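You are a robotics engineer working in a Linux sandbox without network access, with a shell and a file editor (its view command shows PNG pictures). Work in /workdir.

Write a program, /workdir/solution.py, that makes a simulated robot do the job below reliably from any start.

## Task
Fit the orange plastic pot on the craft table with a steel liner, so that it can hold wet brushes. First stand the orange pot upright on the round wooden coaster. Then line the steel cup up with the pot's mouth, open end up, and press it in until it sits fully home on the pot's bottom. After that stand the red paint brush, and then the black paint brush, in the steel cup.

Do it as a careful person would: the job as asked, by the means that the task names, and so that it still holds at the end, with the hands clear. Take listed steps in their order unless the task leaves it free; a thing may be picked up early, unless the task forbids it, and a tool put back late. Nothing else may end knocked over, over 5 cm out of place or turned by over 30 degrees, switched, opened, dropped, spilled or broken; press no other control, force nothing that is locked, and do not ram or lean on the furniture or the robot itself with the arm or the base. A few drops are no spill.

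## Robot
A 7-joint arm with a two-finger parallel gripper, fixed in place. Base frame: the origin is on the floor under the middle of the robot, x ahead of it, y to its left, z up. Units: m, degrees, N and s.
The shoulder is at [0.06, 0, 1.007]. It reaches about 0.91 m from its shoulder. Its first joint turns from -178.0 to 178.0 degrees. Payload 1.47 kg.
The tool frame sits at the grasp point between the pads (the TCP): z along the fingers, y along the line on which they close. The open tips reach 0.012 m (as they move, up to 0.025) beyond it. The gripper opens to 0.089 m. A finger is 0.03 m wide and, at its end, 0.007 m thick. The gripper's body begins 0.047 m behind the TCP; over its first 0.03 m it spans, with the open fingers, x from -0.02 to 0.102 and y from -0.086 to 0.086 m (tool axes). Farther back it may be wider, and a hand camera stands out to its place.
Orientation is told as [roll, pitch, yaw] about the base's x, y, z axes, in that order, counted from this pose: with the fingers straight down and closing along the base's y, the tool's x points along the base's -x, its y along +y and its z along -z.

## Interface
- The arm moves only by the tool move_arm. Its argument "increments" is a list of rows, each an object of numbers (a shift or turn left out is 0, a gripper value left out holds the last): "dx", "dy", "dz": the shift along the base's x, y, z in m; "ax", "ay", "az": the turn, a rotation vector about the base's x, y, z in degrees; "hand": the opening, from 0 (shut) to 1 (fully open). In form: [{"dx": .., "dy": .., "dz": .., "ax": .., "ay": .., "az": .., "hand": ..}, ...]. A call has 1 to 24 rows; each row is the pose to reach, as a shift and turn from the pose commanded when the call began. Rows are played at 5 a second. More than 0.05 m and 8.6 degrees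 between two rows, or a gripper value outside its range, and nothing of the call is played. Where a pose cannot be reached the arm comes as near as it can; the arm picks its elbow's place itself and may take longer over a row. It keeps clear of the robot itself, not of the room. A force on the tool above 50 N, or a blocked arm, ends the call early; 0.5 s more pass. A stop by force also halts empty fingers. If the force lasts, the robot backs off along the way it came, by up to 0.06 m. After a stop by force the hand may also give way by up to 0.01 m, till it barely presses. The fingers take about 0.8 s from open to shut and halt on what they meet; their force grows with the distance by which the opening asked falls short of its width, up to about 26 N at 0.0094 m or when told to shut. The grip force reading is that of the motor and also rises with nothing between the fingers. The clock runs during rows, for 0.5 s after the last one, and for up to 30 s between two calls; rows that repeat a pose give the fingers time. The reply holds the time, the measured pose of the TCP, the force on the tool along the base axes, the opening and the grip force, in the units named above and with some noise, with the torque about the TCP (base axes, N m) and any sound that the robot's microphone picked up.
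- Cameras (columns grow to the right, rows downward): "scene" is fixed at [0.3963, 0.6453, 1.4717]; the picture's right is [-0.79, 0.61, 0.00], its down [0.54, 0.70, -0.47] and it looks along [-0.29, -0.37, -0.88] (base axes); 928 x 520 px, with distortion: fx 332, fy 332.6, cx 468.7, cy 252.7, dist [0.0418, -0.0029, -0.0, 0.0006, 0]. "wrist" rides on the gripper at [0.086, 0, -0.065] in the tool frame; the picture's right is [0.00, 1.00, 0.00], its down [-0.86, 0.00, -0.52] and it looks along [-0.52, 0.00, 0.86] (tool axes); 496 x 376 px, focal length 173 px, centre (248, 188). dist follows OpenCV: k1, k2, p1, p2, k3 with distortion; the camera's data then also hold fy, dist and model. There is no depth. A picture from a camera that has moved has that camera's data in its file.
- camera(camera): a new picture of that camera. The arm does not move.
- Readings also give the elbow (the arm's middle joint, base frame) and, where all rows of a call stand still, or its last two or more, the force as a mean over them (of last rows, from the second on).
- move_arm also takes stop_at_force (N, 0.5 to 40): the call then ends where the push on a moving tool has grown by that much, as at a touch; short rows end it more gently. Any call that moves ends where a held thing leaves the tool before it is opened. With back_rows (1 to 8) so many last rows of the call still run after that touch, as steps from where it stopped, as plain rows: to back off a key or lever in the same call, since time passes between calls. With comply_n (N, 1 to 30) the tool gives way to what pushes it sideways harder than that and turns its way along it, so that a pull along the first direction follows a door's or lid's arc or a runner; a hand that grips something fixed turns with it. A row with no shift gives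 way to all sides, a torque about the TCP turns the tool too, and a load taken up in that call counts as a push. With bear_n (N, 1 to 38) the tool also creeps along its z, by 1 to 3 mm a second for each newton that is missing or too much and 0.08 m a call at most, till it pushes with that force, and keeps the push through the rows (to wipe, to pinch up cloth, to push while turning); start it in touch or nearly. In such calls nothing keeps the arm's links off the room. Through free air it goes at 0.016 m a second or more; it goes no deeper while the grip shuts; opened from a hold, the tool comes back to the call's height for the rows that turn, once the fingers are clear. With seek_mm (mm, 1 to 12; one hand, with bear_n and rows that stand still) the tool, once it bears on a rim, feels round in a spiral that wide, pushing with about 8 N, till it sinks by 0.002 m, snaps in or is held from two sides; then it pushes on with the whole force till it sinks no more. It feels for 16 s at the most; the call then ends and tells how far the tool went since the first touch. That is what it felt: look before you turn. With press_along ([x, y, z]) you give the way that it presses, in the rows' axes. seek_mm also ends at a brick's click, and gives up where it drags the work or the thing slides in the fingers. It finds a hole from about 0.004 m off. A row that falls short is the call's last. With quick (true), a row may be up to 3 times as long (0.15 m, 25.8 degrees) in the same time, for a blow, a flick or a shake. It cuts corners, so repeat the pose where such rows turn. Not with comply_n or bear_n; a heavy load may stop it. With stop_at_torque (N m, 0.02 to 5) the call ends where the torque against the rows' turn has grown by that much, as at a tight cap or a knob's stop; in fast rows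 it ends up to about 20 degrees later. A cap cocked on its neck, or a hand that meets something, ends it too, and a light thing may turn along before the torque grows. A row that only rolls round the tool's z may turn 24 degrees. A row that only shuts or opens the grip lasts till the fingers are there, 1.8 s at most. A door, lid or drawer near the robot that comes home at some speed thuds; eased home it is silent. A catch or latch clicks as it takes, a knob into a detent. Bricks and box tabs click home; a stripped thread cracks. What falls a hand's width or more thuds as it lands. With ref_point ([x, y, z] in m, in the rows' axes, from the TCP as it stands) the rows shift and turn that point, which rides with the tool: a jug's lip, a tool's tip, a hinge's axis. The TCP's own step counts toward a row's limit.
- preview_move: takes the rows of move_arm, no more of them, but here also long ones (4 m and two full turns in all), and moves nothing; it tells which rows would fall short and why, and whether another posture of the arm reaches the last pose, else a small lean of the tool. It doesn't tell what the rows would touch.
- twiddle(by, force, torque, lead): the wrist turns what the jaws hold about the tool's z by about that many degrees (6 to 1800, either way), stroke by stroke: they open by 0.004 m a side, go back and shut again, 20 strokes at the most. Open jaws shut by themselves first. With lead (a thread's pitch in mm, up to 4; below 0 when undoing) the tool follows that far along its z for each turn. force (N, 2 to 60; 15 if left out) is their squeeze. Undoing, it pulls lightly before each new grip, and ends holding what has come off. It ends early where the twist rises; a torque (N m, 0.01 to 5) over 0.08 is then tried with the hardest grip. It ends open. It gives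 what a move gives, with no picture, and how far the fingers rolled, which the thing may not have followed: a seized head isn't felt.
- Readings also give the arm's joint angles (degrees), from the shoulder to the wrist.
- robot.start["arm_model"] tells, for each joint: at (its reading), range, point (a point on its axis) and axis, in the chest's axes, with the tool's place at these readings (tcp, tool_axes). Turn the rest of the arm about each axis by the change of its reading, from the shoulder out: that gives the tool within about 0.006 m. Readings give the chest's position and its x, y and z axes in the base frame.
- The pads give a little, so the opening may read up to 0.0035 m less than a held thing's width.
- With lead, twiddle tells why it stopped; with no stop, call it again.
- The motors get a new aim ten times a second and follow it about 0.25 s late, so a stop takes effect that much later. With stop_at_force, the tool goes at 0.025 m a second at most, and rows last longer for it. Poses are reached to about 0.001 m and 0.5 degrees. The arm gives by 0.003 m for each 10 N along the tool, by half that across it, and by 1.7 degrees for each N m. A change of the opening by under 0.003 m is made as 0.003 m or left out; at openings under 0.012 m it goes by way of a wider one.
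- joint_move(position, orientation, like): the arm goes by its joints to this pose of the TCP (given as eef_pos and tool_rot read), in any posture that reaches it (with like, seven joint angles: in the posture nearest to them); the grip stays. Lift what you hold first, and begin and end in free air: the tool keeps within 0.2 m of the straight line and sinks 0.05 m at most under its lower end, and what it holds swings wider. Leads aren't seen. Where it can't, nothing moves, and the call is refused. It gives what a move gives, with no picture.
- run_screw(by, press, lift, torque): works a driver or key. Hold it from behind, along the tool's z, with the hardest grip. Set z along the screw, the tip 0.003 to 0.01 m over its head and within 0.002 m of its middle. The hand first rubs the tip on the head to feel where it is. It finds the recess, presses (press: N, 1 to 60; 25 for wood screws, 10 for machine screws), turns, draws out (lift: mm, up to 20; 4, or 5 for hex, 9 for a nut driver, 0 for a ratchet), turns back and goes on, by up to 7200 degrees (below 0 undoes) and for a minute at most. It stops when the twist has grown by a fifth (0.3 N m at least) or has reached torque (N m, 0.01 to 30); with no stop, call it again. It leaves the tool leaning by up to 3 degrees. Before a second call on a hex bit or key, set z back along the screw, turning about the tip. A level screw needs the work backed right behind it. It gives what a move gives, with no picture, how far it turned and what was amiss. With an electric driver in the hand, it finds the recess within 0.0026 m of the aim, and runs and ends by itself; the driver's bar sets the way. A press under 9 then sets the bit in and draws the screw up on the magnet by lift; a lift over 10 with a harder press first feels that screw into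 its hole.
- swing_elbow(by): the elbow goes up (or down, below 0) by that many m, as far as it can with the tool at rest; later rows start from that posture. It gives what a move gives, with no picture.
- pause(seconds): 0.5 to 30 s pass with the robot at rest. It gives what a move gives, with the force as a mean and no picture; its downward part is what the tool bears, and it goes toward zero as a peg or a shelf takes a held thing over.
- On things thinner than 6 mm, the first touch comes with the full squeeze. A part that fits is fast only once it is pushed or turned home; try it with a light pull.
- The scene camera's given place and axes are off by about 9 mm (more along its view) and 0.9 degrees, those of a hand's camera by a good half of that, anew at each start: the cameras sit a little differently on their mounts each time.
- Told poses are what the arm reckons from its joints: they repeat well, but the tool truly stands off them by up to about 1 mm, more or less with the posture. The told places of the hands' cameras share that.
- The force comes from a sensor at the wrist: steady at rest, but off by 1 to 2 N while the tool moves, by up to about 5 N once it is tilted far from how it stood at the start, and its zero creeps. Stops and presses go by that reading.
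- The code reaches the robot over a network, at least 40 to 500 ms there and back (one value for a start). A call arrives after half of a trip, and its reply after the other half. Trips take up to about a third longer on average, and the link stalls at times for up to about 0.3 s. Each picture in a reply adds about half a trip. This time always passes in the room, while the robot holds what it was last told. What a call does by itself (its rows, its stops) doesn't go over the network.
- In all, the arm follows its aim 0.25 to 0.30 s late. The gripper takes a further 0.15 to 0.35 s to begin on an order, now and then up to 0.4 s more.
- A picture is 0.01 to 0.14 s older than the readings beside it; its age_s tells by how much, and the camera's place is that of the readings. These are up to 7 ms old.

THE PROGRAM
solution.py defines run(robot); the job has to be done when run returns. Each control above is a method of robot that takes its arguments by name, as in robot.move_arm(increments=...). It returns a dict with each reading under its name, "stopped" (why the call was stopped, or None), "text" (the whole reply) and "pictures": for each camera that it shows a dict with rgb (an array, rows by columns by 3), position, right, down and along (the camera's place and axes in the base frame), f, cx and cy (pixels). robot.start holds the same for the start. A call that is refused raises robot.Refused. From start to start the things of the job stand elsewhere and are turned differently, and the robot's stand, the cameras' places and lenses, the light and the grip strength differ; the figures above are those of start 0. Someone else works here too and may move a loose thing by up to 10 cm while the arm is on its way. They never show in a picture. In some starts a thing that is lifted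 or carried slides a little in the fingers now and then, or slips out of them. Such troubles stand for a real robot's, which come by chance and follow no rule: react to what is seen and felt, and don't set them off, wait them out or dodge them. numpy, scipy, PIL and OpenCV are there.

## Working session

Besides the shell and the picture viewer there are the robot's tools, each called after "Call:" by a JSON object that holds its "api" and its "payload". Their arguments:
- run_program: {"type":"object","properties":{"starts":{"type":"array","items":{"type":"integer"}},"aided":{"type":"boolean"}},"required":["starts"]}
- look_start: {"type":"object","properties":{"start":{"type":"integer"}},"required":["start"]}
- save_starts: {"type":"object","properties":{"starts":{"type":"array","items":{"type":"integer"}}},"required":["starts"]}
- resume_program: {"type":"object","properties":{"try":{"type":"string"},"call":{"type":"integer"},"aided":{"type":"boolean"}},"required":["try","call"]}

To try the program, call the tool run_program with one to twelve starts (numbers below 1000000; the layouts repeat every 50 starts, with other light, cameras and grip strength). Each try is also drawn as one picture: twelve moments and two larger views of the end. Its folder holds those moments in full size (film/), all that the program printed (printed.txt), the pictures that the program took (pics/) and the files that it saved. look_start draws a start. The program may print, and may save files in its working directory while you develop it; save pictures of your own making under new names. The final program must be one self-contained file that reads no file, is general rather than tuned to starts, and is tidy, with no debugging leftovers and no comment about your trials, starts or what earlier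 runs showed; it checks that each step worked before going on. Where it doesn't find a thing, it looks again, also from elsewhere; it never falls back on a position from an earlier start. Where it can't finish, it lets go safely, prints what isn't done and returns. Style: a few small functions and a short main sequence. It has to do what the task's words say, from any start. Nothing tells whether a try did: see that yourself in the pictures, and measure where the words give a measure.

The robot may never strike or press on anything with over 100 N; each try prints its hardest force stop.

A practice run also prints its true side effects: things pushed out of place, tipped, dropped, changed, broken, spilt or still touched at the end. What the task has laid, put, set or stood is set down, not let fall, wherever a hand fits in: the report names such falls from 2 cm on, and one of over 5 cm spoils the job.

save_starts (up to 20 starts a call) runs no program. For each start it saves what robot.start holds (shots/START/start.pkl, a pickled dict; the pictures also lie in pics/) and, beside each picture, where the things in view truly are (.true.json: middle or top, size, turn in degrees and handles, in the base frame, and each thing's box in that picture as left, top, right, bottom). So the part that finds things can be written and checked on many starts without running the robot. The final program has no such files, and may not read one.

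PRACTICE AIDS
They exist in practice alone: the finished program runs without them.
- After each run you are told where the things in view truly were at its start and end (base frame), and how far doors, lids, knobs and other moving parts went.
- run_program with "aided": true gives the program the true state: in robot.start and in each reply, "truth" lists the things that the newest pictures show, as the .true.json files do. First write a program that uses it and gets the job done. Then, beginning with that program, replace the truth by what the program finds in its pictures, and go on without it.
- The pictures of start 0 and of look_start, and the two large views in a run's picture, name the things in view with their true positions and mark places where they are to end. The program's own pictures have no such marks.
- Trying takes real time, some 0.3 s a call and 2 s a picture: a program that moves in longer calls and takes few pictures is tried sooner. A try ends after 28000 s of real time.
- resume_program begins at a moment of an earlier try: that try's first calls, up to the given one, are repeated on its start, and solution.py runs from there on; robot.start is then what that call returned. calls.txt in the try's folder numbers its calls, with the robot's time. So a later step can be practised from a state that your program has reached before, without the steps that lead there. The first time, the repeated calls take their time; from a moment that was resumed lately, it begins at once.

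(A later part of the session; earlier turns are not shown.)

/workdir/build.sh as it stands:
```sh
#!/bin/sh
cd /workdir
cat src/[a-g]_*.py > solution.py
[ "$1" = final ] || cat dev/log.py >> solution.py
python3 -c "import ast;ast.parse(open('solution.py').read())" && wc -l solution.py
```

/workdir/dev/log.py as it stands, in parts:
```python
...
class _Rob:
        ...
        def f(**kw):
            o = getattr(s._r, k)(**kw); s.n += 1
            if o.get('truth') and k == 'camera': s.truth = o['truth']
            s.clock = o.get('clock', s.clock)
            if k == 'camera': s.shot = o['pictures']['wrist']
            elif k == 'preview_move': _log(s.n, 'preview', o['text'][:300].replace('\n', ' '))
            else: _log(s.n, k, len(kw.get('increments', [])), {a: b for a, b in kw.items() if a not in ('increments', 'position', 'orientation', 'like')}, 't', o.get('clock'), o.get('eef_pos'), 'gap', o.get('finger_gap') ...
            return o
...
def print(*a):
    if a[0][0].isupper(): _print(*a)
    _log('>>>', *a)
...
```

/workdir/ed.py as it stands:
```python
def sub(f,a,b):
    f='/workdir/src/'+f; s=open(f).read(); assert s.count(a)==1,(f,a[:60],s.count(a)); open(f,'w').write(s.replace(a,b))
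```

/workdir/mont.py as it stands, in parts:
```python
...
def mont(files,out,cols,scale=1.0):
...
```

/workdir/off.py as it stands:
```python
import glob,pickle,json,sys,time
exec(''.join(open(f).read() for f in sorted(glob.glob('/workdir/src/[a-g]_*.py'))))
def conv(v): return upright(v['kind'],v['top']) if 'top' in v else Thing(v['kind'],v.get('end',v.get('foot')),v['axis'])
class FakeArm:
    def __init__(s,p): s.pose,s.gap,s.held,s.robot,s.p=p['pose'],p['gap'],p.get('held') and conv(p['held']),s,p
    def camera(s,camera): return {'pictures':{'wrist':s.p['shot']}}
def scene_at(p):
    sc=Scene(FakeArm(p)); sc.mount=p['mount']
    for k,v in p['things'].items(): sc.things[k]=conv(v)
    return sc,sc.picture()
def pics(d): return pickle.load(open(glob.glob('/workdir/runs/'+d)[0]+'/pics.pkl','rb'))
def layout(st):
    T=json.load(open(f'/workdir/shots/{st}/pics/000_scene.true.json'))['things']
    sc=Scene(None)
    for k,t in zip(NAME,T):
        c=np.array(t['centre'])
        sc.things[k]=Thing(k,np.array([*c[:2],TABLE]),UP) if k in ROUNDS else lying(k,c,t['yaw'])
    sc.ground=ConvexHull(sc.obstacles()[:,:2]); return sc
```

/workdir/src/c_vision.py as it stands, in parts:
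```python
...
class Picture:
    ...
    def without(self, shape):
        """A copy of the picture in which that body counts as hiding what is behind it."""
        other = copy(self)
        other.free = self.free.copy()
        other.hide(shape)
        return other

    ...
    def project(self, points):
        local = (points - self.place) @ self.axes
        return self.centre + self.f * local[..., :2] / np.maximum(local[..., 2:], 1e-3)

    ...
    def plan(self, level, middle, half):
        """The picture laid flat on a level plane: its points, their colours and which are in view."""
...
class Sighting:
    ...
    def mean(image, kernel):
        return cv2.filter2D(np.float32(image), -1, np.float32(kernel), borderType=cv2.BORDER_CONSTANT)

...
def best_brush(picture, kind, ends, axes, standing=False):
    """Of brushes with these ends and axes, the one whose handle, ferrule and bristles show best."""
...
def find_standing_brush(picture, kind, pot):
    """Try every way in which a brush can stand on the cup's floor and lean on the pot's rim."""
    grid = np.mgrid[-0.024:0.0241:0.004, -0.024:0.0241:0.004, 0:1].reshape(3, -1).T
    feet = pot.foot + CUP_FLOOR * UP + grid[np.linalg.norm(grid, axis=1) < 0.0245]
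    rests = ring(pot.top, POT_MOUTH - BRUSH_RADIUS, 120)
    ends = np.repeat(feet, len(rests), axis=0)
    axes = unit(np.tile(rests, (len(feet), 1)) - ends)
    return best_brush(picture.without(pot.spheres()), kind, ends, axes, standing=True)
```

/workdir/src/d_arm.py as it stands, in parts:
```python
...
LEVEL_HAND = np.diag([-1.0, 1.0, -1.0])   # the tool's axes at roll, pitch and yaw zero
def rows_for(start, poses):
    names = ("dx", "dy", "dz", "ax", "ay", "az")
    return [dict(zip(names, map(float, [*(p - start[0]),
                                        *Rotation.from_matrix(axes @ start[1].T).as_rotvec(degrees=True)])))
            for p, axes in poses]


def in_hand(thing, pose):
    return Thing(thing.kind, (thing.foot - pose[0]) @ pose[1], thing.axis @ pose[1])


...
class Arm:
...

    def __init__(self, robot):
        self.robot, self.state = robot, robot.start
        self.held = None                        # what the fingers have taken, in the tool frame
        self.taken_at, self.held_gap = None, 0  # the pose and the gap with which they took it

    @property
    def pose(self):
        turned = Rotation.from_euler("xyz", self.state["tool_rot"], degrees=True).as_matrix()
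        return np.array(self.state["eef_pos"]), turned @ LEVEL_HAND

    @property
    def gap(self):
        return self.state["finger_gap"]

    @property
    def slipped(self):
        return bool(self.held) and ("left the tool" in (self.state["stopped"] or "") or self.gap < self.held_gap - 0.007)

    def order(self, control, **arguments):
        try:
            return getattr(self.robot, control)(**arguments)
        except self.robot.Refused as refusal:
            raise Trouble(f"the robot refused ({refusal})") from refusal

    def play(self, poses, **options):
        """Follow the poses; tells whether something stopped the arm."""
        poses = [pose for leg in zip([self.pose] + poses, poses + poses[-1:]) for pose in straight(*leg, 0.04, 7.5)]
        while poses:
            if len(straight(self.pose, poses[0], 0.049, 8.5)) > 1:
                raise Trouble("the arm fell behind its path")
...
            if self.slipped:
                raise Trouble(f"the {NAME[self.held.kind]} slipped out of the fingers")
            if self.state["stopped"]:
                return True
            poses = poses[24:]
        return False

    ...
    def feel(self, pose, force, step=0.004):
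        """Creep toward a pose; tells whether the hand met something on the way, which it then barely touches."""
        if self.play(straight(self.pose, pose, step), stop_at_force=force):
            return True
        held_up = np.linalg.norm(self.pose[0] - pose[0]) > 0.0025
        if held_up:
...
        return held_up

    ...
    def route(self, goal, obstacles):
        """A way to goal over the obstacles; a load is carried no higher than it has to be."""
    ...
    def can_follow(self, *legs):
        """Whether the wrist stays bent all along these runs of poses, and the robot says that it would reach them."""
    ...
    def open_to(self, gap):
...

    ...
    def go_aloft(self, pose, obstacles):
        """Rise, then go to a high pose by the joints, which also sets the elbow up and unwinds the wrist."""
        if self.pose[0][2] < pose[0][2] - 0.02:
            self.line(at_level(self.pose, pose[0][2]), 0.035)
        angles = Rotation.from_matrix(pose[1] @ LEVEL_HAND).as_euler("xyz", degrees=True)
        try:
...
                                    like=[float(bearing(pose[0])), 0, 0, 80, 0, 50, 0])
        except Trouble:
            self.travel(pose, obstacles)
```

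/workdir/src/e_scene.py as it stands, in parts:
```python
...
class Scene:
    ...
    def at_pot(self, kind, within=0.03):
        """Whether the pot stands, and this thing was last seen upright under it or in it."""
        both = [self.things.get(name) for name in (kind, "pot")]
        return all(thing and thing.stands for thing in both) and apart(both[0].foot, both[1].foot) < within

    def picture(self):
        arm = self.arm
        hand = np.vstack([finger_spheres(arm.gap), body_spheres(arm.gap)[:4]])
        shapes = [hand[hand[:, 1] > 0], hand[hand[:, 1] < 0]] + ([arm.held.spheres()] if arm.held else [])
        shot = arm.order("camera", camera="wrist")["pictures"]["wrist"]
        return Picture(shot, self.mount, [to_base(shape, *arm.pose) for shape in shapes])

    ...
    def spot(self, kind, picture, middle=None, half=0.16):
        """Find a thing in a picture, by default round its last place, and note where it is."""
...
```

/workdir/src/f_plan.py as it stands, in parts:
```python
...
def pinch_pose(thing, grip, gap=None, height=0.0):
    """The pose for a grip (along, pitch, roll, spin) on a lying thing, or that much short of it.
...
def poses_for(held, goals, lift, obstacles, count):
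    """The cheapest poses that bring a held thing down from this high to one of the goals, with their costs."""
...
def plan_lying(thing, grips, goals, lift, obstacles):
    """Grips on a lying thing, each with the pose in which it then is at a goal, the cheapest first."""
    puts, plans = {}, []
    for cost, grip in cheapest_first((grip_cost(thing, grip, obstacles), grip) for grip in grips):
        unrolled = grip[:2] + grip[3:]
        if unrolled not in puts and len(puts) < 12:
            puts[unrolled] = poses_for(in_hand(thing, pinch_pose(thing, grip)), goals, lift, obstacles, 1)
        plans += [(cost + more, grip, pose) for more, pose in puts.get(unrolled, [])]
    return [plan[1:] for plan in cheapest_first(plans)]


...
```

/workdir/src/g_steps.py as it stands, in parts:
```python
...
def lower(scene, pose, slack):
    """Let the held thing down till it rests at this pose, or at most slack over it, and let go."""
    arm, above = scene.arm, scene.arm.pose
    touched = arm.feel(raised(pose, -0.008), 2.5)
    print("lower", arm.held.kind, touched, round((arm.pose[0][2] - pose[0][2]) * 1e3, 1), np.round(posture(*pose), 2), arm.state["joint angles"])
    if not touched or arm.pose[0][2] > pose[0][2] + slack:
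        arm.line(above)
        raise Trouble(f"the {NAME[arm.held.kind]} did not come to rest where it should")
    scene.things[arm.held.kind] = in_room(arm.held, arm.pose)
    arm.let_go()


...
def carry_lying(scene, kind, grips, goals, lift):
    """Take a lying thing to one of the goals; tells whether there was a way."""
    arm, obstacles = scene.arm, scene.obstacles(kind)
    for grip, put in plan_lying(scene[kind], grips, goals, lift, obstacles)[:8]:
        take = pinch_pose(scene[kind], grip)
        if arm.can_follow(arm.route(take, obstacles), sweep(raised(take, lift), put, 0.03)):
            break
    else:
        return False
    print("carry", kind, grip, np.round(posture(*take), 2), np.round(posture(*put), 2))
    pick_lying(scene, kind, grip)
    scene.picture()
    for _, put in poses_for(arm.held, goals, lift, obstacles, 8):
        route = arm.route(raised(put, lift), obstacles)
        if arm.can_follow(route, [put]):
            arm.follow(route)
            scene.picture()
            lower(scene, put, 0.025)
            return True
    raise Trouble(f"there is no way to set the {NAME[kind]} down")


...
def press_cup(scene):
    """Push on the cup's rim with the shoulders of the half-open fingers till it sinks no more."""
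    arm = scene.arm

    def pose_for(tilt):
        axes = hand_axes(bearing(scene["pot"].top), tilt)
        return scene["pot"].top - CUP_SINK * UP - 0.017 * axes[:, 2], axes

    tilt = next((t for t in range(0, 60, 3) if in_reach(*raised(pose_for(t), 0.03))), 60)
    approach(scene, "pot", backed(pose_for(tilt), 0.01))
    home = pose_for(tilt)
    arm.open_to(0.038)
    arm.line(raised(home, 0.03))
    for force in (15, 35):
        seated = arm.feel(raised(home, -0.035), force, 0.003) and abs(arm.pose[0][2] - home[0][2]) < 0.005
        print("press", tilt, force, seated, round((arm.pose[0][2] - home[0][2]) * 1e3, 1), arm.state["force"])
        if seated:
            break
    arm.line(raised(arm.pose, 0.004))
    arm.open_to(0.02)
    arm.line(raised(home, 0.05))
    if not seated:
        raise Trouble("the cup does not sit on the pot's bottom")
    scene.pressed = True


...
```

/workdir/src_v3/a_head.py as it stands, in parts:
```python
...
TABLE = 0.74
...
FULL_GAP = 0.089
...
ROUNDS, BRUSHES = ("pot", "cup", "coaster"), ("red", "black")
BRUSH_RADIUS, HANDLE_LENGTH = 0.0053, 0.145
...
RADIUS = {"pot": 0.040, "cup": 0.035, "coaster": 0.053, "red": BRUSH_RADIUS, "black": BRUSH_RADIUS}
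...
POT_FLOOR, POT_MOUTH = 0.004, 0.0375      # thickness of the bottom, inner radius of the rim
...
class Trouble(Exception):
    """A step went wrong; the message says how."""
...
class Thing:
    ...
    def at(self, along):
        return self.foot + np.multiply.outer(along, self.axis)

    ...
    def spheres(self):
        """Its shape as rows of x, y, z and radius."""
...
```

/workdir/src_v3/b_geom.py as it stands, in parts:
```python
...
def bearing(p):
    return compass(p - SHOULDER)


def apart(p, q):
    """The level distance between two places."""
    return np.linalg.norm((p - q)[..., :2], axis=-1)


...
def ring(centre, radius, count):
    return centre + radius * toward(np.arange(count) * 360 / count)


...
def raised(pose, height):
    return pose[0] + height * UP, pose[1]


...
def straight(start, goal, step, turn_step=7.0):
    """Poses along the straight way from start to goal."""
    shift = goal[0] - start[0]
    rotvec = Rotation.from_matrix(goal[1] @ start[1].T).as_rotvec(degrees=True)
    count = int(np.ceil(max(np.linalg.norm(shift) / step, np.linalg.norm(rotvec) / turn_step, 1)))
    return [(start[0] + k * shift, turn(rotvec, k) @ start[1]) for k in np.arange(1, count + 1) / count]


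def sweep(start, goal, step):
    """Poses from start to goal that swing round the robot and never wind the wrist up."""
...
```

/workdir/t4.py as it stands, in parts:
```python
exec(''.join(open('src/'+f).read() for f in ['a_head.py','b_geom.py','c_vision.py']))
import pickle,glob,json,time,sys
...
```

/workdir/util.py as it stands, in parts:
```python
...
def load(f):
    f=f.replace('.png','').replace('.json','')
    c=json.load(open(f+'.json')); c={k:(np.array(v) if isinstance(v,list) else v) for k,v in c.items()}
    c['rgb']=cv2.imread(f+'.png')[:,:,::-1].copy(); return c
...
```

View /workdir/m1.png

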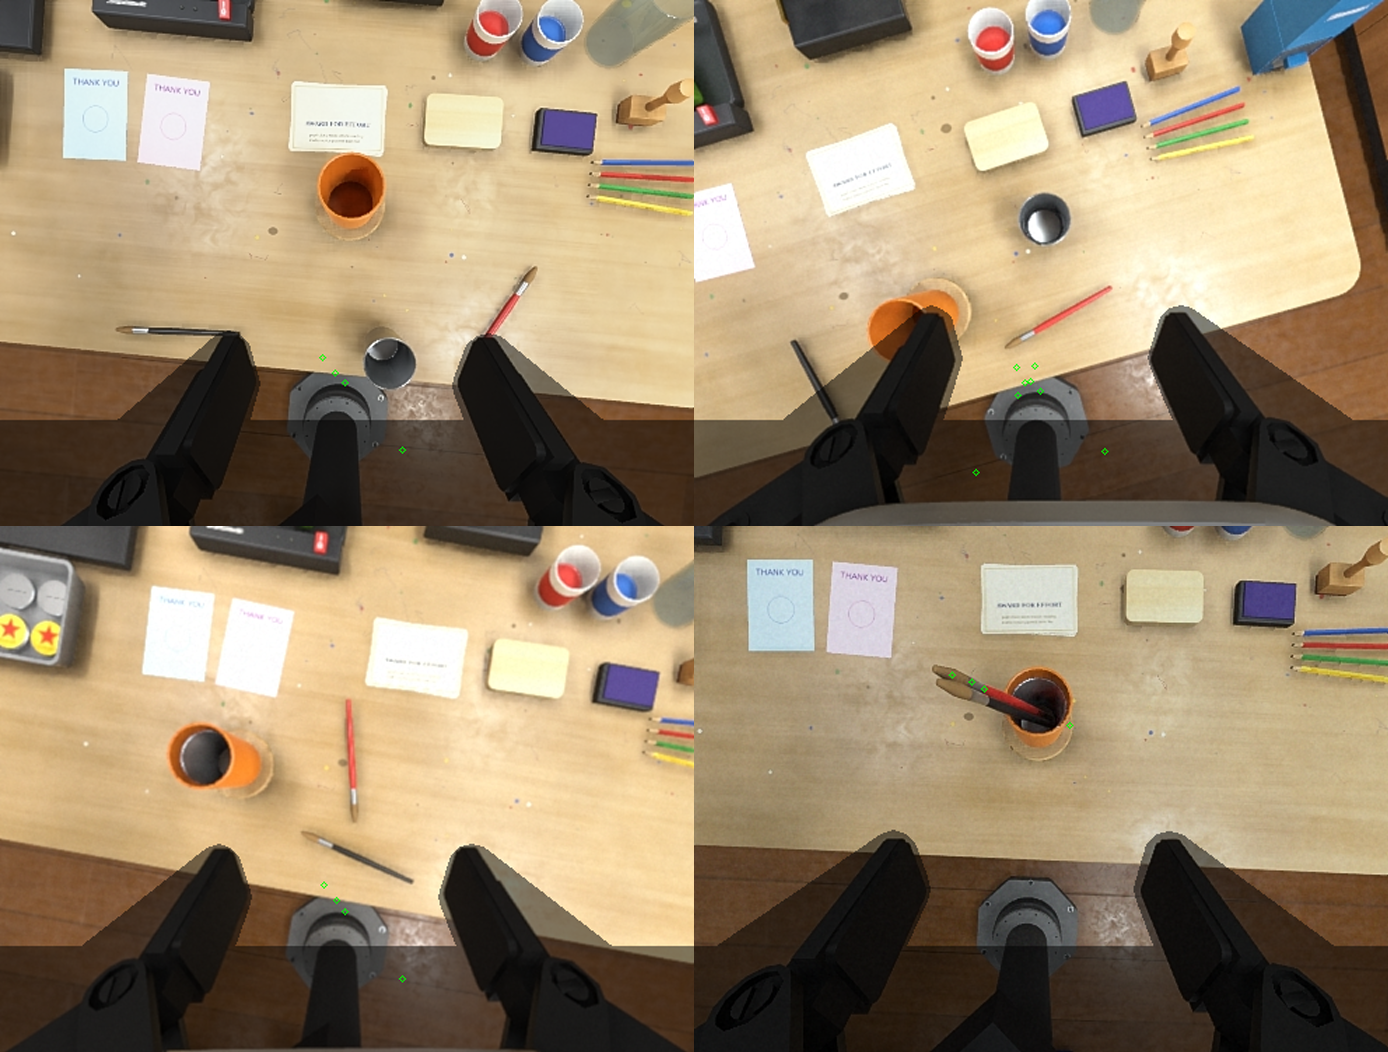

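```bash
cd /workdir && sed -i "s/    def camera(s,camera): return/    def order(s,c,camera): return/" off.py && python3 - <<'EOF'
from ed import sub
s=open('src/d_arm.py').read()
a=s.index('    def __init__(self, robot):'); b=s.index('    def play(self')
s=s[:a]+'''    def __init__(self, robot):
        self.robot = robot
        self.held = None                        # what the fingers have taken, in the tool frame
        self.taken_at, self.held_gap = None, 0  # the pose and the gap with which they took it
        self.note(robot.start)

    def note(self, readings):
        turned = Rotation.from_euler("xyz", readings["tool_rot"], degrees=True).as_matrix()
        self.pose = np.array(readings["eef_pos"]), turned @ LEVEL_HAND
        self.gap, self.stopped = readings["finger_gap"], readings.get("stopped") or ""

    def order(self, control, **arguments):
        try:
            return getattr(self.robot, control)(**arguments)
        except self.robot.Refused as refusal:
            raise Trouble(f"the robot refused ({refusal})") from refusal

    @property
    def slipped(self):
        return bool(self.held) and ("left the tool" in self.stopped or self.gap < self.held_gap - 0.007)

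    def having_taken(self, thing, pose):
        """A stand-in for planning: the arm as it would be with this thing just lifted."""
        other = copy(self)
        other.pose, other.gap, other.held = raised(pose, 0.03), 2 * RADIUS[thing.kind], in_hand(thing, pose)
        return other

'''+s[b:]
import re
s=s.replace('self.state = self.order("move_arm", increments=rows_for(self.pose, poses[:24]), **options)','self.note(self.order("move_arm", increments=rows_for(self.pose, poses[:24]), **options))')
s=s.replace('if self.state["stopped"]:','if self.stopped:')
s=s.replace('self.state = self.order("move_arm", increments=rows_for(pose, straight(pose, self.pose, 0.02)))','self.note(self.order("move_arm", increments=rows_for(pose, straight(pose, self.pose, 0.02))))')
s=s.replace('self.state = self.order("move_arm", increments=[{"hand": float(min(gap / FULL_GAP, 1))}])','self.note(self.order("move_arm", increments=[{"hand": float(min(gap / FULL_GAP, 1))}]))')
s=s.replace('''self.state = self.order("joint_move", position=pose[0].tolist(), orientation=angles.tolist(),
                                    like=[float(bearing(pose[0])), 0, 0, 80, 0, 50, 0])''','''self.note(self.order("joint_move", position=pose[0].tolist(), orientation=angles.tolist(),
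                                 like=[float(bearing(pose[0])), 0, 0, 80, 0, 50, 0]))''')
assert 'self.state' not in s
open('src/d_arm.py','w').write(s)
s=open('src/f_plan.py').read()
a=s.index('    puts, plans = {}, []'); b=s.index('    return [plan[1:] for plan in cheapest_first(plans)]')
s=s[:a]+'''    best_rolled = {}
    for cost, grip in cheapest_first((grip_cost(thing, grip, obstacles), grip) for grip in grips):
        best_rolled.setdefault(grip[:2] + grip[3:], (cost, grip))
    plans = [(cost + more, grip, pose) for cost, grip in list(best_rolled.values())[:12]
             for more, pose in poses_for(in_hand(thing, pinch_pose(thing, grip)), goals, lift, obstacles, 2)]
'''+s[b:]
open('src/f_plan.py','w').write(s)
sub('g_steps.py',''', arm.state["joint angles"])''',')')
sub('g_steps.py',''', arm.state["force"])''',')')
sub('g_steps.py','''    for grip, put in plan_lying(scene[kind], grips, goals, lift, obstacles)[:8]:
        take = pinch_pose(scene[kind], grip)
        if arm.can_follow(arm.route(take, obstacles), sweep(raised(take, lift), put, 0.03)):
''','''    for grip, put in plan_lying(scene[kind], grips, goals, lift, obstacles):
        take = pinch_pose(scene[kind], grip)
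        carry = arm.having_taken(scene[kind], take).route(raised(put, lift), obstacles)
        if arm.can_follow(arm.route(take, obstacles), carry + [put]):
''')
sub('g_steps.py','if arm.can_follow(route, [put]):','if arm.can_follow(route + [put]):')
EOF
./build.sh; python3 - <<'EOF'
exec(open('/workdir/off.py').read())
from mont import mont
P=pics('024_start51'); ims=[]
for i in range(len(P)-14,len(P)-8):
    sc,pic=scene_at(P[i]); s=find_standing_brush(pic,'black',sc['pot'])
    u=np.int32(pic.project(sc['pot'].top)); im=cv2.copyMakeBorder(np.uint8(pic.rgb[:,:,::-1]*255),90,90,90,90,0)
    for a in (.11,.145,.17,.2): cv2.circle(im,tuple(np.int32(pic.project(s.thing.at(a)))+90),1,(0,255,0),1)
    c=im[u[1]:u[1]+180,u[0]:u[0]+180].copy(); cv2.putText(c,'%d %.2f'%(i,s.score),(3,12),0,.4,(0,255,0)); ims.append(c)
mont(ims,'m2.png',3,2.5)
EOF
```

```text
1314 solution.py
```

View /workdir/m2.png

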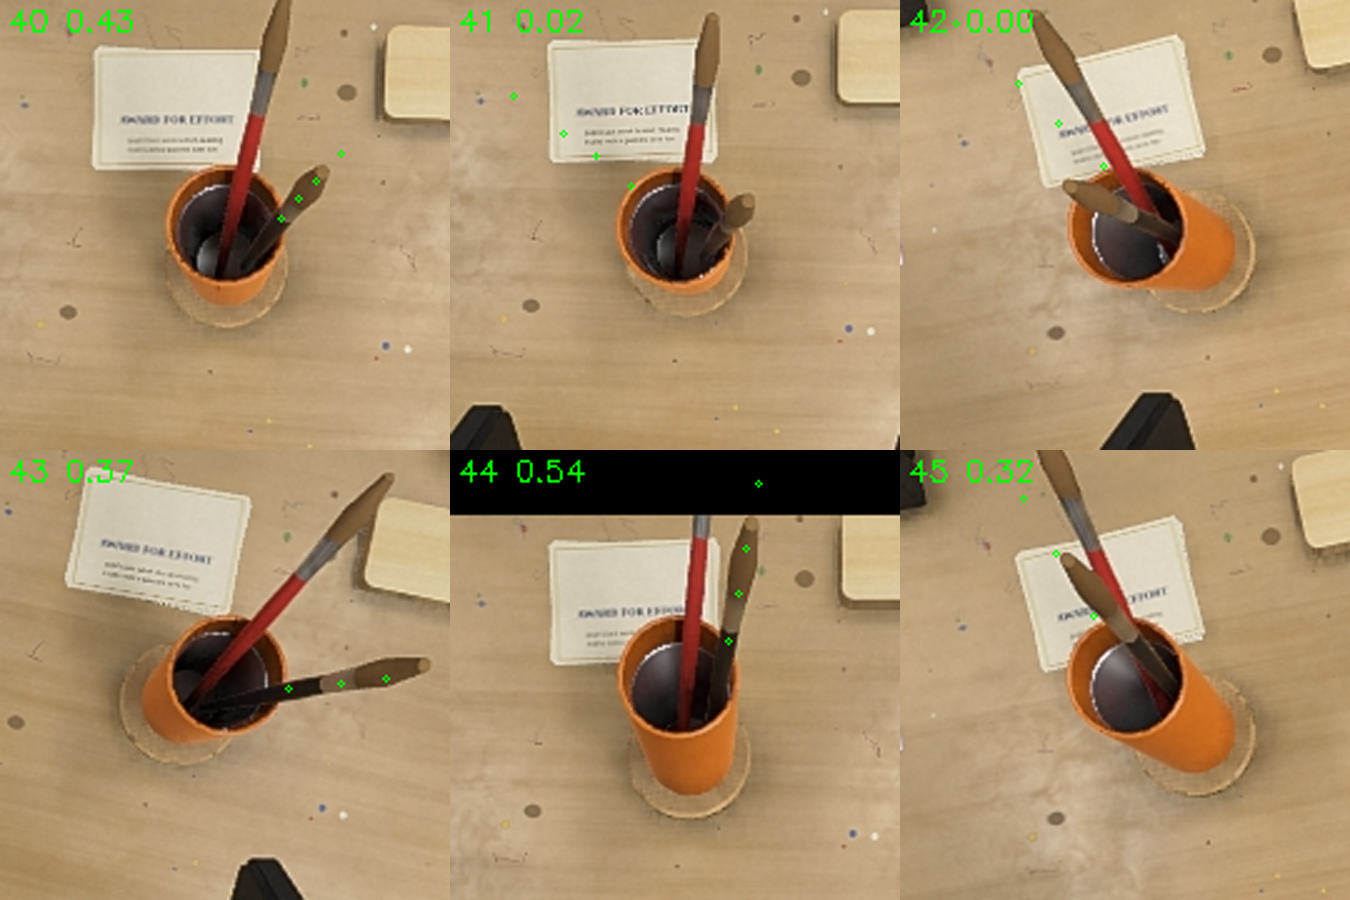

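```bash
cd /workdir && cat > t16.py <<'EOF'
from off import *
from multiprocessing import Pool
def job(f):
    P=pickle.load(open(f,'rb')); out=[]
    for i,p in enumerate(P):
        if not p['truth'] or not p['mount'].any(): continue
        sc,pic=scene_at(p)
        if pic.place[2]<TABLE+.25 or p['held'] or not sc.at_pot('cup'): continue
        pt=[t for t in p['truth'] if t['name']=='pencil cup']
        if not pt or pt[0]['tilt']>10 or apart(np.array(pt[0]['centre']),pic.place)>.25: continue
        sc.spot('pot',pic)
        T=[np.array(t['centre']) for t in p['truth'] if t['name']=='paint brush' and t['centre'][2]>.8]
        for j,k in enumerate(BRUSHES):
            t0=time.time(); s=find_standing_brush(pic,k,sc['pot'])
            out.append((f.split('/')[1],i,k,float(s.score),len(T)>j,np.linalg.norm(T[j]-s.thing.middle) if len(T)>j else 0,float(apart(sc['pot'].top,pic.place)),time.time()-t0))
    return out
if __name__=='__main__':
    fs=sorted(glob.glob('runs/02[0-9]*/pics.pkl'))
    with Pool(2) as pool: R=sum(pool.map(job,fs,1),[])
    for k in BRUSHES:
        tr=np.array([r[3] for r in R if r[2]==k and r[4]]); er=np.array([r[5] for r in R if r[2]==k and r[4] and r[3]>.55])
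        print(k,'true',len(tr),'share>.55 %.2f'%(tr>.55).mean(),np.round(np.percentile(tr,[5,10,25,50]),2),'err',np.round(1e3*np.percentile(er,[50,90,100]),1))
        F=sorted([r for r in R if r[2]==k and not r[4]],key=lambda r:-r[3]); print('  false',len(F),[(r[0][4:],r[1],round(r[3],2)) for r in F[:5]])
        print('  low',[(r[0][4:],r[1],round(r[3],2)) for r in R if r[2]==k and r[4] and r[3]<.55][:30])
    print('time',np.mean([r[7] for r in R]))
EOF
OMP_NUM_THREADS=1 python3 t16.py; python3 - <<'EOF'
from ed import sub
sub('c_vision.py','''    """Try every way in which a brush can stand on the cup's floor and lean on the pot's rim."""''','''    """Try every way in which a brush can stand on the cup's floor and lean on a rim or the other brush."""''')
sub('c_vision.py','''    rests = ring(pot.top, POT_MOUTH - BRUSH_RADIUS, 120)
''','''    rests = np.vstack([ring(pot.top, POT_MOUTH - BRUSH_RADIUS - inset, 90) for inset in (0, 0.003, 0.006)])
''')
EOF
OMP_NUM_THREADS=1 python3 t16.py
```

```text
red true 137 share>.55 0.91 [0.   0.66 0.94 0.96] err [2.8 4.1 7.2]
  false 70 [('start50', 16, 0.0), ('start50', 17, 0.0), ('start56', 16, 0.0), ('start57', 16, 0.0), ('start58', 18, 0.0)]
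  low [('start74', 24, 0.0), ('start68', 27, 0.0), ('start78', 22, 0.0), ('start78', 23, 0.0), ('start78', 25, 0.0), ('start78', 29, 0.0), ('start78', 30, 0.0), ('start100', 30, 0.21), ('start103', 24, 0.12), ('start51', 44, 0.0), ('start54', 19, 0.0), ('start55', 20, 0.0)]
black true 57 share>.55 0.67 [0.01 0.05 0.4  0.8 ] err [4.  6.4 8.7]
  false 150 [('start59', 25, 0.13), ('start78', 18, 0.12), ('start53', 27, 0.1), ('start62', 14, 0.07), ('start62', 55, 0.07)]
  low [('start100', 27, 0.45), ('start100', 28, 0.07), ('start100', 29, 0.0), ('start103', 28, 0.01), ('start103', 29, 0.34), ('start51', 40, 0.4), ('start51', 41, 0.02), ('start51', 42, 0.01), ('start51', 43, 0.45), ('start51', 44, 0.49), ('start51', 45, 0.35), ('start53', 31, 0.26), ('start53', 32, 0.36), ('start53', 33, 0.0), ('start54', 23, 0.38), ('start54', 24, 0.4), ('start59', 30, 0.26), ('start59', 31, 0.07), ('start59', 32, 0.0)]
time 0.14350555714777702
red true 137 share>.55 0.92 [0.   0.69 0.93 0.96] err [2.8 4.2 8.9]
  false 70 [('start50', 16, 0.0), ('start50', 17, 0.0), ('start56', 16, 0.0), ('start57', 16, 0.0), ('start58', 18, 0.0)]
  low [('start74', 24, 0.0), ('start68', 27, 0.0), ('start78', 22, 0.0), ('start78', 23, 0.0), ('start78', 25, 0.0), ('start78', 29, 0.0), ('start78', 30, 0.0), ('start100', 30, 0.19), ('start51', 44, 0.01), ('start54', 19, 0.0), ('start55', 20, 0.0)]
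black true 57 share>.55 0.68 [0.   0.05 0.38 0.86] err [4.5 6.8 9.1]
  false 150 [('start78', 18, 0.13), ('start59', 25, 0.12), ('start53', 27, 0.1), ('start62', 55, 0.09), ('start62', 50, 0.08)]
  low [('start100', 27, 0.38), ('start100', 28, 0.07), ('start100', 29, 0.0), ('start103', 28, 0.01), ('start103', 29, 0.34), ('start51', 40, 0.38), ('start51', 41, 0.02), ('start51', 42, 0.01), ('start51', 44, 0.49), ('start51', 45, 0.41), ('start53', 31, 0.26), ('start53', 32, 0.34), ('start53', 33, 0.0), ('start54', 23, 0.37), ('start54', 24, 0.47), ('start59', 30, 0.23), ('start59', 31, 0.06), ('start59', 32, 0.0)]
time 0.33267236734933897
```

```bash
cd /workdir && python3 - <<'EOF'
from ed import sub
sub('c_vision.py','ring(pot.top, POT_MOUTH - BRUSH_RADIUS - inset, 90) for inset in (0, 0.003, 0.006)','ring(pot.top, POT_MOUTH - BRUSH_RADIUS - inset, 100) for inset in (0, 0.004)')
sub('c_vision.py','''    return best_brush(picture.without(pot.spheres()), kind, ends, axes, standing=True)
''','''    seen = best_brush(picture.without(pot.spheres()), kind, ends, axes, standing=True)
    seen.score **= 0.5      # only a short piece of the handle shows beside the pot
    return seen
''')
EOF
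OMP_NUM_THREADS=1 python3 t16.py; ./build.sh
```

```text
red true 137 share>.55 0.92 [0.   0.8  0.96 0.98] err [2.8 4.4 7.9]
  false 70 [('start50', 16, 0.0), ('start50', 17, 0.0), ('start56', 16, 0.0), ('start57', 16, 0.0), ('start58', 18, 0.0)]
  low [('start74', 24, 0.0), ('start68', 27, 0.0), ('start78', 22, 0.0), ('start78', 23, 0.0), ('start78', 25, 0.0), ('start78', 29, 0.0), ('start78', 30, 0.0), ('start100', 30, 0.44), ('start51', 44, 0.0), ('start54', 19, 0.0), ('start55', 20, 0.0)]
black true 57 share>.55 0.82 [0.07 0.22 0.62 0.91] err [ 4.6  8.4 51.3]
  false 150 [('start53', 27, 0.36), ('start78', 18, 0.36), ('start59', 25, 0.35), ('start62', 55, 0.32), ('start62', 50, 0.27)]
  low [('start100', 28, 0.26), ('start100', 29, 0.0), ('start103', 28, 0.11), ('start51', 41, 0.17), ('start51', 42, 0.08), ('start53', 31, 0.51), ('start53', 33, 0.0), ('start59', 30, 0.49), ('start59', 31, 0.25), ('start59', 32, 0.03)]
time 0.23505946345951245
1316 solution.py
```

Call:
{"api": "run_program", "payload": {"starts": [100,102,104,105,106,107,108,109,110,111,112,113], "aided": true}}

```text
start 100: the program ran to its end; ended at 230 s after 113 calls; force stops 0; side effects: none; picture: runs/025_start100/film.png
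truly, at the start (base frame, m): pencil cup middle [0.194, 0.812, 0.788], turned -16.0 degrees; wooden coaster middle [0.571, 0.356, 0.746], turned -137.0 degrees; steel cup middle [0.564, 0.503, 0.778], turned -50.0 degrees; paint brush middle [0.393, 0.332, 0.745], turned 120.0 degrees; paint brush middle [0.138, 0.651, 0.745], turned -55.0 degrees
truly, at the end (base frame, m): pencil cup middle [0.57, 0.356, 0.8], turned -122.0 degrees; wooden coaster middle [0.571, 0.356, 0.746], turned -137.0 degrees; steel cup middle [0.57, 0.357, 0.794], turned -62.0 degrees; paint brush middle [0.545, 0.339, 0.849], turned -151.0 degrees; paint brush middle [0.598, 0.372, 0.85], turned 12.0 degrees
truly, parts that move: badge press ram slides from 0 (shut) to 50 (open) mm: 0 at the start, 0 to 0 on the way, 0 at the end; glue gun stand switch turns from -12 (shut) to 12 (open) degrees: -12 at the start, -12 to -12 on the way, -12 at the end; glue gun trigger slides from 0 (shut) to 12 (open) mm: -0 at the start, -0 to -0 on the way, -0 at the end; badge press lever turns from 0 (shut) to 47 (open) degrees: -0 at the start, -0 to -0 on the way, -0 at the end
Done.

start 102: the program ran to its end; ended at 229 s after 126 calls; force stops 0; side effects: none; picture: runs/025_start102/film.png
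truly, at the start (base frame, m): pencil cup middle [0.276, 0.732, 0.788], turned 113.0 degrees; wooden coaster middle [0.477, 0.485, 0.746], turned -38.0 degrees; steel cup middle [0.58, 0.373, 0.778], turned -111.0 degrees; paint brush middle [0.325, 0.469, 0.745], turned 124.0 degrees; paint brush middle [0.17, 0.669, 0.745], turned -67.0 degrees
truly, at the end (base frame, m): pencil cup middle [0.478, 0.488, 0.8], turned 88.0 degrees; wooden coaster middle [0.477, 0.485, 0.746], turned -38.0 degrees; steel cup middle [0.478, 0.488, 0.794], turned -108.0 degrees; paint brush middle [0.448, 0.496, 0.849], turned 171.0 degrees; paint brush middle [0.447, 0.484, 0.851], turned 170.0 degrees
truly, parts that move: glue gun stand switch turns from -12 (shut) to 12 (open) degrees: -12 at the start, -12 to -12 on the way, -12 at the end; glue gun trigger slides from 0 (shut) to 12 (open) mm: -0 at the start, -0 to -0 on the way, -0 at the end
Trying to press the cup into the pot: the fingers missed the steel cup.
Done.

start 104: the program ran to its end; ended at 466 s after 305 calls; force stops 0; side effects: none; picture: runs/025_start104/film.png
truly, at the start (base frame, m): pencil cup middle [0.11, 0.747, 0.788], turned 32.0 degrees; wooden coaster middle [0.373, 0.581, 0.746], turned -7.0 degrees; steel cup middle [0.463, 0.38, 0.778], turned 105.0 degrees; paint brush middle [0.459, 0.244, 0.745], turned 137.0 degrees; paint brush middle [0.213, 0.548, 0.745], turned -30.0 degrees
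truly, at the end (base frame, m): pencil cup middle [0.376, 0.582, 0.8], turned 10.0 degrees; wooden coaster middle [0.373, 0.581, 0.746], turned -7.0 degrees; steel cup middle [0.376, 0.582, 0.794], turned 122.0 degrees; paint brush middle [0.345, 0.58, 0.848], turned -179.0 degrees; paint brush middle [0.214, 0.53, 0.745], turned -28.0 degrees; greeting card middle [0.382, 0.834, 0.74], turned -47.0 degrees; award card middle [0.587, 0.672, 0.742], turned -41.0 degrees; award card middle [0.587, 0.672, 0.741], turned -43.0 degrees; award card middle [0.587, 0.672, 0.74], turned -45.0 degrees; greeting card middle [0.293, 0.923, 0.74], turned -42.0 degrees
truly, parts that move: glue gun stand switch turns from -12 (shut) to 12 (open) degrees: -12 at the start, -12 to -12 on the way, -12 at the end
Trying to stand the black brush in the cup: there is no way to set the black brush down.
Trying to stand the black brush in the cup: there is no way to set the black brush down.
Trying to stand the black brush in the cup: the black brush slipped out of the fingers.
Trying to stand the black brush in the cup: there is no way to set the black brush down.
Trying to stand the black brush in the cup: there is no way to set the black brush down.
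Trying to stand the black brush in the cup: there is no way to set the black brush down.
Trying to stand the black brush in the cup: there is no way to set the black brush down.
Making things safe: the black brush slipped out of the fingers.
Trying to stand the black brush in the cup: there is no way to set the black brush down.
Trying to stand the black brush in the cup: there is no way to set the black brush down.
Not done: stand the black brush in the cup.

start 105: the program ran to its end; ended at 173 s after 103 calls; force stops 0; side effects: none; picture: runs/025_start105/film.png
truly, at the start (base frame, m): pencil cup middle [0.064, 0.711, 0.788], turned 37.0 degrees; wooden coaster middle [0.363, 0.538, 0.746], turned 66.0 degrees; steel cup middle [0.598, 0.304, 0.778], turned 79.0 degrees; paint brush middle [0.348, 0.28, 0.745], turned 136.0 degrees; paint brush middle [0.145, 0.644, 0.745], turned 54.0 degrees
truly, at the end (base frame, m): pencil cup middle [0.365, 0.539, 0.8], turned 9.0 degrees; wooden coaster middle [0.363, 0.538, 0.746], turned 66.0 degrees; steel cup middle [0.365, 0.537, 0.794], turned 111.0 degrees; paint brush middle [0.347, 0.563, 0.848], turned 121.0 degrees; paint brush middle [0.358, 0.569, 0.85], turned 121.0 degrees; award card middle [0.552, 0.636, 0.742], turned -41.0 degrees; award card middle [0.552, 0.636, 0.741], turned -43.0 degrees; award card middle [0.552, 0.636, 0.74], turned -45.0 degrees
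truly, parts that move: glue gun stand switch turns from -12 (shut) to 12 (open) degrees: -12 at the start, -12 to -12 on the way, -12 at the end
Done.

start 106: the program ran to its end; ended at 240 s after 125 calls; force stops 0; side effects: none; picture: runs/025_start106/film.png
truly, at the start (base frame, m): pencil cup middle [0.368, 0.387, 0.788], turned 43.0 degrees; wooden coaster middle [0.267, 0.619, 0.746], turned -47.0 degrees; steel cup middle [0.654, 0.336, 0.778], turned 85.0 degrees; paint brush middle [0.496, 0.264, 0.745], turned -25.0 degrees; paint brush middle [0.433, 0.619, 0.745], turned -63.0 degrees
truly, at the end (base frame, m): pencil cup middle [0.269, 0.622, 0.8], turned 63.0 degrees; wooden coaster middle [0.267, 0.619, 0.746], turned -47.0 degrees; steel cup middle [0.269, 0.621, 0.794], turned 123.0 degrees; paint brush middle [0.297, 0.634, 0.848], turned 26.0 degrees; paint brush middle [0.24, 0.607, 0.852], turned -130.0 degrees; award card middle [0.587, 0.672, 0.742], turned -41.0 degrees; award card middle [0.587, 0.672, 0.741], turned -43.0 degrees; award card middle [0.587, 0.672, 0.74], turned -45.0 degrees
truly, parts that move: glue gun stand switch turns from -12 (shut) to 12 (open) degrees: -12 at the start, -12 to -12 on the way, -12 at the end; glue gun trigger slides from 0 (shut) to 12 (open) mm: -0 at the start, -0 to -0 on the way, -0 at the end
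Done.

start 107: the program ran to its end; ended at 215 s after 114 calls; force stops 0; side effects: none; picture: runs/025_start107/film.png
truly, at the start (base frame, m): pencil cup middle [0.278, 0.745, 0.788], turned -85.0 degrees; wooden coaster middle [0.446, 0.535, 0.746], turned -139.0 degrees; steel cup middle [0.486, 0.371, 0.778], turned 175.0 degrees; paint brush middle [0.576, 0.268, 0.745], turned -157.0 degrees; paint brush middle [0.088, 0.651, 0.745], turned 113.0 degrees
truly, at the end (base frame, m): pencil cup middle [0.448, 0.534, 0.8], turned -104.0 degrees; wooden coaster middle [0.446, 0.535, 0.746], turned -138.0 degrees; steel cup middle [0.448, 0.533, 0.794], turned 179.0 degrees; paint brush middle [0.424, 0.515, 0.849], turned -145.0 degrees; paint brush middle [0.469, 0.558, 0.851], turned 29.0 degrees; wooden door plaque middle [0.71, 0.563, 0.746], turned 137.0 degrees
truly, parts that move: glue gun stand switch turns from -12 (shut) to 12 (open) degrees: -12 at the start, -12 to -12 on the way, -12 at the end; glue gun trigger slides from 0 (shut) to 12 (open) mm: -0 at the start, -0 to -0 on the way, -0 at the end; seal press ram slides from 0 (shut) to 60 (open) mm: 0 at the start, 0 to 0 on the way, 0 at the end; seal press die slides from 0 (shut) to 24 (open) mm: -0 at the start, -0 to -0 on the way, -0 at the end
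Done.

start 108: the program ran to its end; ended at 198 s after 124 calls; force stops 0; side effects: none; picture: runs/025_start108/film.png
truly, at the start (base frame, m): pencil cup middle [0.329, 0.647, 0.788], turned -75.0 degrees; wooden coaster middle [0.512, 0.622, 0.746], turned 20.0 degrees; steel cup middle [0.494, 0.333, 0.778], turned -44.0 degrees; paint brush middle [0.679, 0.404, 0.745], turned -170.0 degrees; paint brush middle [0.139, 0.743, 0.745], turned 43.0 degrees
truly, at the end (base frame, m): pencil cup middle [0.513, 0.623, 0.8], turned -88.0 degrees; wooden coaster middle [0.512, 0.622, 0.746], turned 20.0 degrees; steel cup middle [0.513, 0.623, 0.794], turned -89.0 degrees; paint brush middle [0.487, 0.641, 0.85], turned 159.0 degrees; paint brush middle [0.537, 0.643, 0.85], turned 55.0 degrees; award card middle [0.622, 0.707, 0.742], turned -41.0 degrees; award card middle [0.622, 0.707, 0.741], turned -43.0 degrees; award card middle [0.622, 0.707, 0.74], turned -45.0 degrees; wooden door plaque middle [0.761, 0.583, 0.746], turned 137.0 degrees
truly, parts that move: glue gun stand switch turns from -12 (shut) to 12 (open) degrees: -12 at the start, -12 to -12 on the way, -12 at the end; seal press ram slides from 0 (shut) to 60 (open) mm: 0 at the start, 0 to 0 on the way, 0 at the end; seal press lever turns from 0 (shut) to 34 (open) degrees: -0 at the start, -0 to -0 on the way, -0 at the end; seal press die slides from 0 (shut) to 24 (open) mm: -0 at the start, -0 to -0 on the way, -0 at the end
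Trying to stand the red brush in the cup: the red brush slipped out of the fingers.
Done.

start 109: the program ran to its end; ended at 237 s after 149 calls; force stops 0; side effects: none; picture: runs/025_start109/film.png
truly, at the start (base frame, m): pencil cup middle [0.317, 0.692, 0.788], turned -129.0 degrees; wooden coaster middle [0.477, 0.635, 0.746], turned -22.0 degrees; steel cup middle [0.788, 0.323, 0.778], turned -8.0 degrees; paint brush middle [0.631, 0.437, 0.745], turned 70.0 degrees; paint brush middle [0.116, 0.748, 0.745], turned -115.0 degrees
truly, at the end (base frame, m): pencil cup middle [0.48, 0.639, 0.8], turned -150.0 degrees; wooden coaster middle [0.477, 0.635, 0.746], turned -22.0 degrees; steel cup middle [0.48, 0.639, 0.794], turned 35.0 degrees; paint brush middle [0.51, 0.645, 0.848], turned 16.0 degrees; paint brush middle [0.478, 0.609, 0.86], turned -88.0 degrees; greeting card middle [0.417, 0.87, 0.74], turned -47.0 degrees; award card middle [0.622, 0.707, 0.742], turned -41.0 degrees; award card middle [0.622, 0.707, 0.741], turned -43.0 degrees; award card middle [0.622, 0.707, 0.74], turned -45.0 degrees
truly, parts that move: glue gun stand switch turns from -12 (shut) to 12 (open) degrees: -12 at the start, -12 to -12 on the way, -12 at the end; glue gun trigger slides from 0 (shut) to 12 (open) mm: -0 at the start, -0 to -0 on the way, -0 at the end; seal press ram slides from 0 (shut) to 60 (open) mm: 0 at the start, 0 to 0 on the way, 0 at the end; seal press die slides from 0 (shut) to 24 (open) mm: -0 at the start, -0 to -0 on the way, -0 at the end; shavings drawer slides from 0 (shut) to 60 (open) mm: 0 at the start, 0 to 0 on the way, 0 at the end; seal press lever turns from 0 (shut) to 34 (open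) degrees: -0 at the start, -0 to -0 on the way, -0 at the end
Trying to stand the pot on the coaster: the orange pot has moved.
Trying to stand the red brush in the cup: the red brush slipped out of the fingers.
Done.

start 110: the program ran to its end; ended at 177 s after 106 calls; force stops 0; side effects: none; picture: runs/025_start110/film.png
truly, at the start (base frame, m): pencil cup middle [0.332, 0.497, 0.788], turned 136.0 degrees; wooden coaster middle [0.453, 0.588, 0.746], turned 140.0 degrees; steel cup middle [0.484, 0.394, 0.778], turned 31.0 degrees; paint brush middle [0.392, 0.337, 0.745], turned 133.0 degrees; paint brush middle [0.197, 0.585, 0.745], turned 83.0 degrees
truly, at the end (base frame, m): pencil cup middle [0.455, 0.589, 0.8], turned 130.0 degrees; wooden coaster middle [0.453, 0.588, 0.746], turned 140.0 degrees; steel cup middle [0.455, 0.588, 0.794], turned 44.0 degrees; paint brush middle [0.424, 0.589, 0.848], turned 179.0 degrees; paint brush middle [0.454, 0.617, 0.86], turned 77.0 degrees; award card middle [0.587, 0.672, 0.742], turned -41.0 degrees; award card middle [0.587, 0.672, 0.741], turned -43.0 degrees; award card middle [0.587, 0.672, 0.74], turned -45.0 degrees
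truly, parts that move: glue gun stand switch turns from -12 (shut) to 12 (open) degrees: -12 at the start, -12 to -12 on the way, -12 at the end; glue gun trigger slides from 0 (shut) to 12 (open) mm: -0 at the start, -0 to -0 on the way, -0 at the end
Done.

start 111: the program ran to its end; ended at 216 s after 127 calls; force stops 0; side effects: none; picture: runs/025_start111/film.png
truly, at the start (base frame, m): pencil cup middle [0.385, 0.713, 0.788], turned 67.0 degrees; wooden coaster middle [0.518, 0.454, 0.746], turned -117.0 degrees; steel cup middle [0.722, 0.37, 0.778], turned 35.0 degrees; paint brush middle [0.604, 0.279, 0.745], turned 149.0 degrees; paint brush middle [0.308, 0.554, 0.745], turned -124.0 degrees
truly, at the end (base frame, m): pencil cup middle [0.519, 0.454, 0.8], turned 42.0 degrees; wooden coaster middle [0.518, 0.454, 0.746], turned -117.0 degrees; steel cup middle [0.519, 0.454, 0.794], turned 38.0 degrees; paint brush middle [0.536, 0.428, 0.848], turned -56.0 degrees; paint brush middle [0.544, 0.468, 0.86], turned 35.0 degrees
truly, parts that move: glue gun trigger slides from 0 (shut) to 12 (open) mm: -0 at the start, -0 to -0 on the way, -0 at the end; glue gun stand switch turns from -12 (shut) to 12 (open) degrees: -12 at the start, -12 to -12 on the way, -12 at the end
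Trying to stand the pot on the coaster: the orange pot has moved.
Trying to press the cup into the pot: the steel cup slipped out of the fingers.
Done.

start 112: the program ran to its end; ended at 223 s after 126 calls; force stops 0; side effects: none; picture: runs/025_start112/film.png
truly, at the start (base frame, m): pencil cup middle [0.271, 0.815, 0.788], turned -99.0 degrees; wooden coaster middle [0.549, 0.436, 0.746], turned 144.0 degrees; steel cup middle [0.576, 0.235, 0.778], turned 55.0 degrees; paint brush middle [0.434, 0.38, 0.745], turned 136.0 degrees; paint brush middle [0.21, 0.617, 0.745], turned 160.0 degrees
truly, at the end (base frame, m): pencil cup middle [0.55, 0.437, 0.8], turned 137.0 degrees; wooden coaster middle [0.549, 0.436, 0.746], turned 144.0 degrees; steel cup middle [0.549, 0.437, 0.794], turned 68.0 degrees; paint brush middle [0.55, 0.406, 0.849], turned -89.0 degrees; paint brush middle [0.537, 0.407, 0.851], turned -91.0 degrees
truly, parts that move: badge press lever turns from 0 (shut) to 47 (open) degrees: -0 at the start, -0 to -0 on the way, -0 at the end; glue gun stand switch turns from -12 (shut) to 12 (open) degrees: -12 at the start, -12 to -12 on the way, -12 at the end; glue gun trigger slides from 0 (shut) to 12 (open) mm: -0 at the start, -0 to -0 on the way, -0 at the end
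Trying to stand the red brush in the cup: the fingers missed the red brush.
Done.

start 113: the program ran to its end; ended at 260 s after 147 calls; force stops 0; side effects: none; picture: runs/025_start113/film.png
truly, at the start (base frame, m): pencil cup middle [0.252, 0.509, 0.788], turned 24.0 degrees; wooden coaster middle [0.429, 0.573, 0.746], turned -49.0 degrees; steel cup middle [0.62, 0.204, 0.778], turned 79.0 degrees; paint brush middle [0.485, 0.32, 0.745], turned -51.0 degrees; paint brush middle [0.124, 0.611, 0.745], turned -17.0 degrees
truly, at the end (base frame, m): pencil cup middle [0.431, 0.576, 0.8], turned 32.0 degrees; wooden coaster middle [0.429, 0.574, 0.746], turned -49.0 degrees; steel cup middle [0.43, 0.575, 0.794], turned 116.0 degrees; paint brush middle [0.46, 0.565, 0.848], turned -25.0 degrees; paint brush middle [0.454, 0.554, 0.85], turned -26.0 degrees; award card middle [0.587, 0.672, 0.742], turned -41.0 degrees; award card middle [0.587, 0.672, 0.741], turned -43.0 degrees; award card middle [0.587, 0.672, 0.74], turned -45.0 degrees
truly, parts that move: glue gun stand switch turns from -12 (shut) to 12 (open) degrees: -12 at the start, -12 to -12 on the way, -12 at the end
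Trying to stand the pot on the coaster: the orange pot has moved.
Trying to stand the pot on the coaster: the orange pot slipped out of the fingers.
Done.
```

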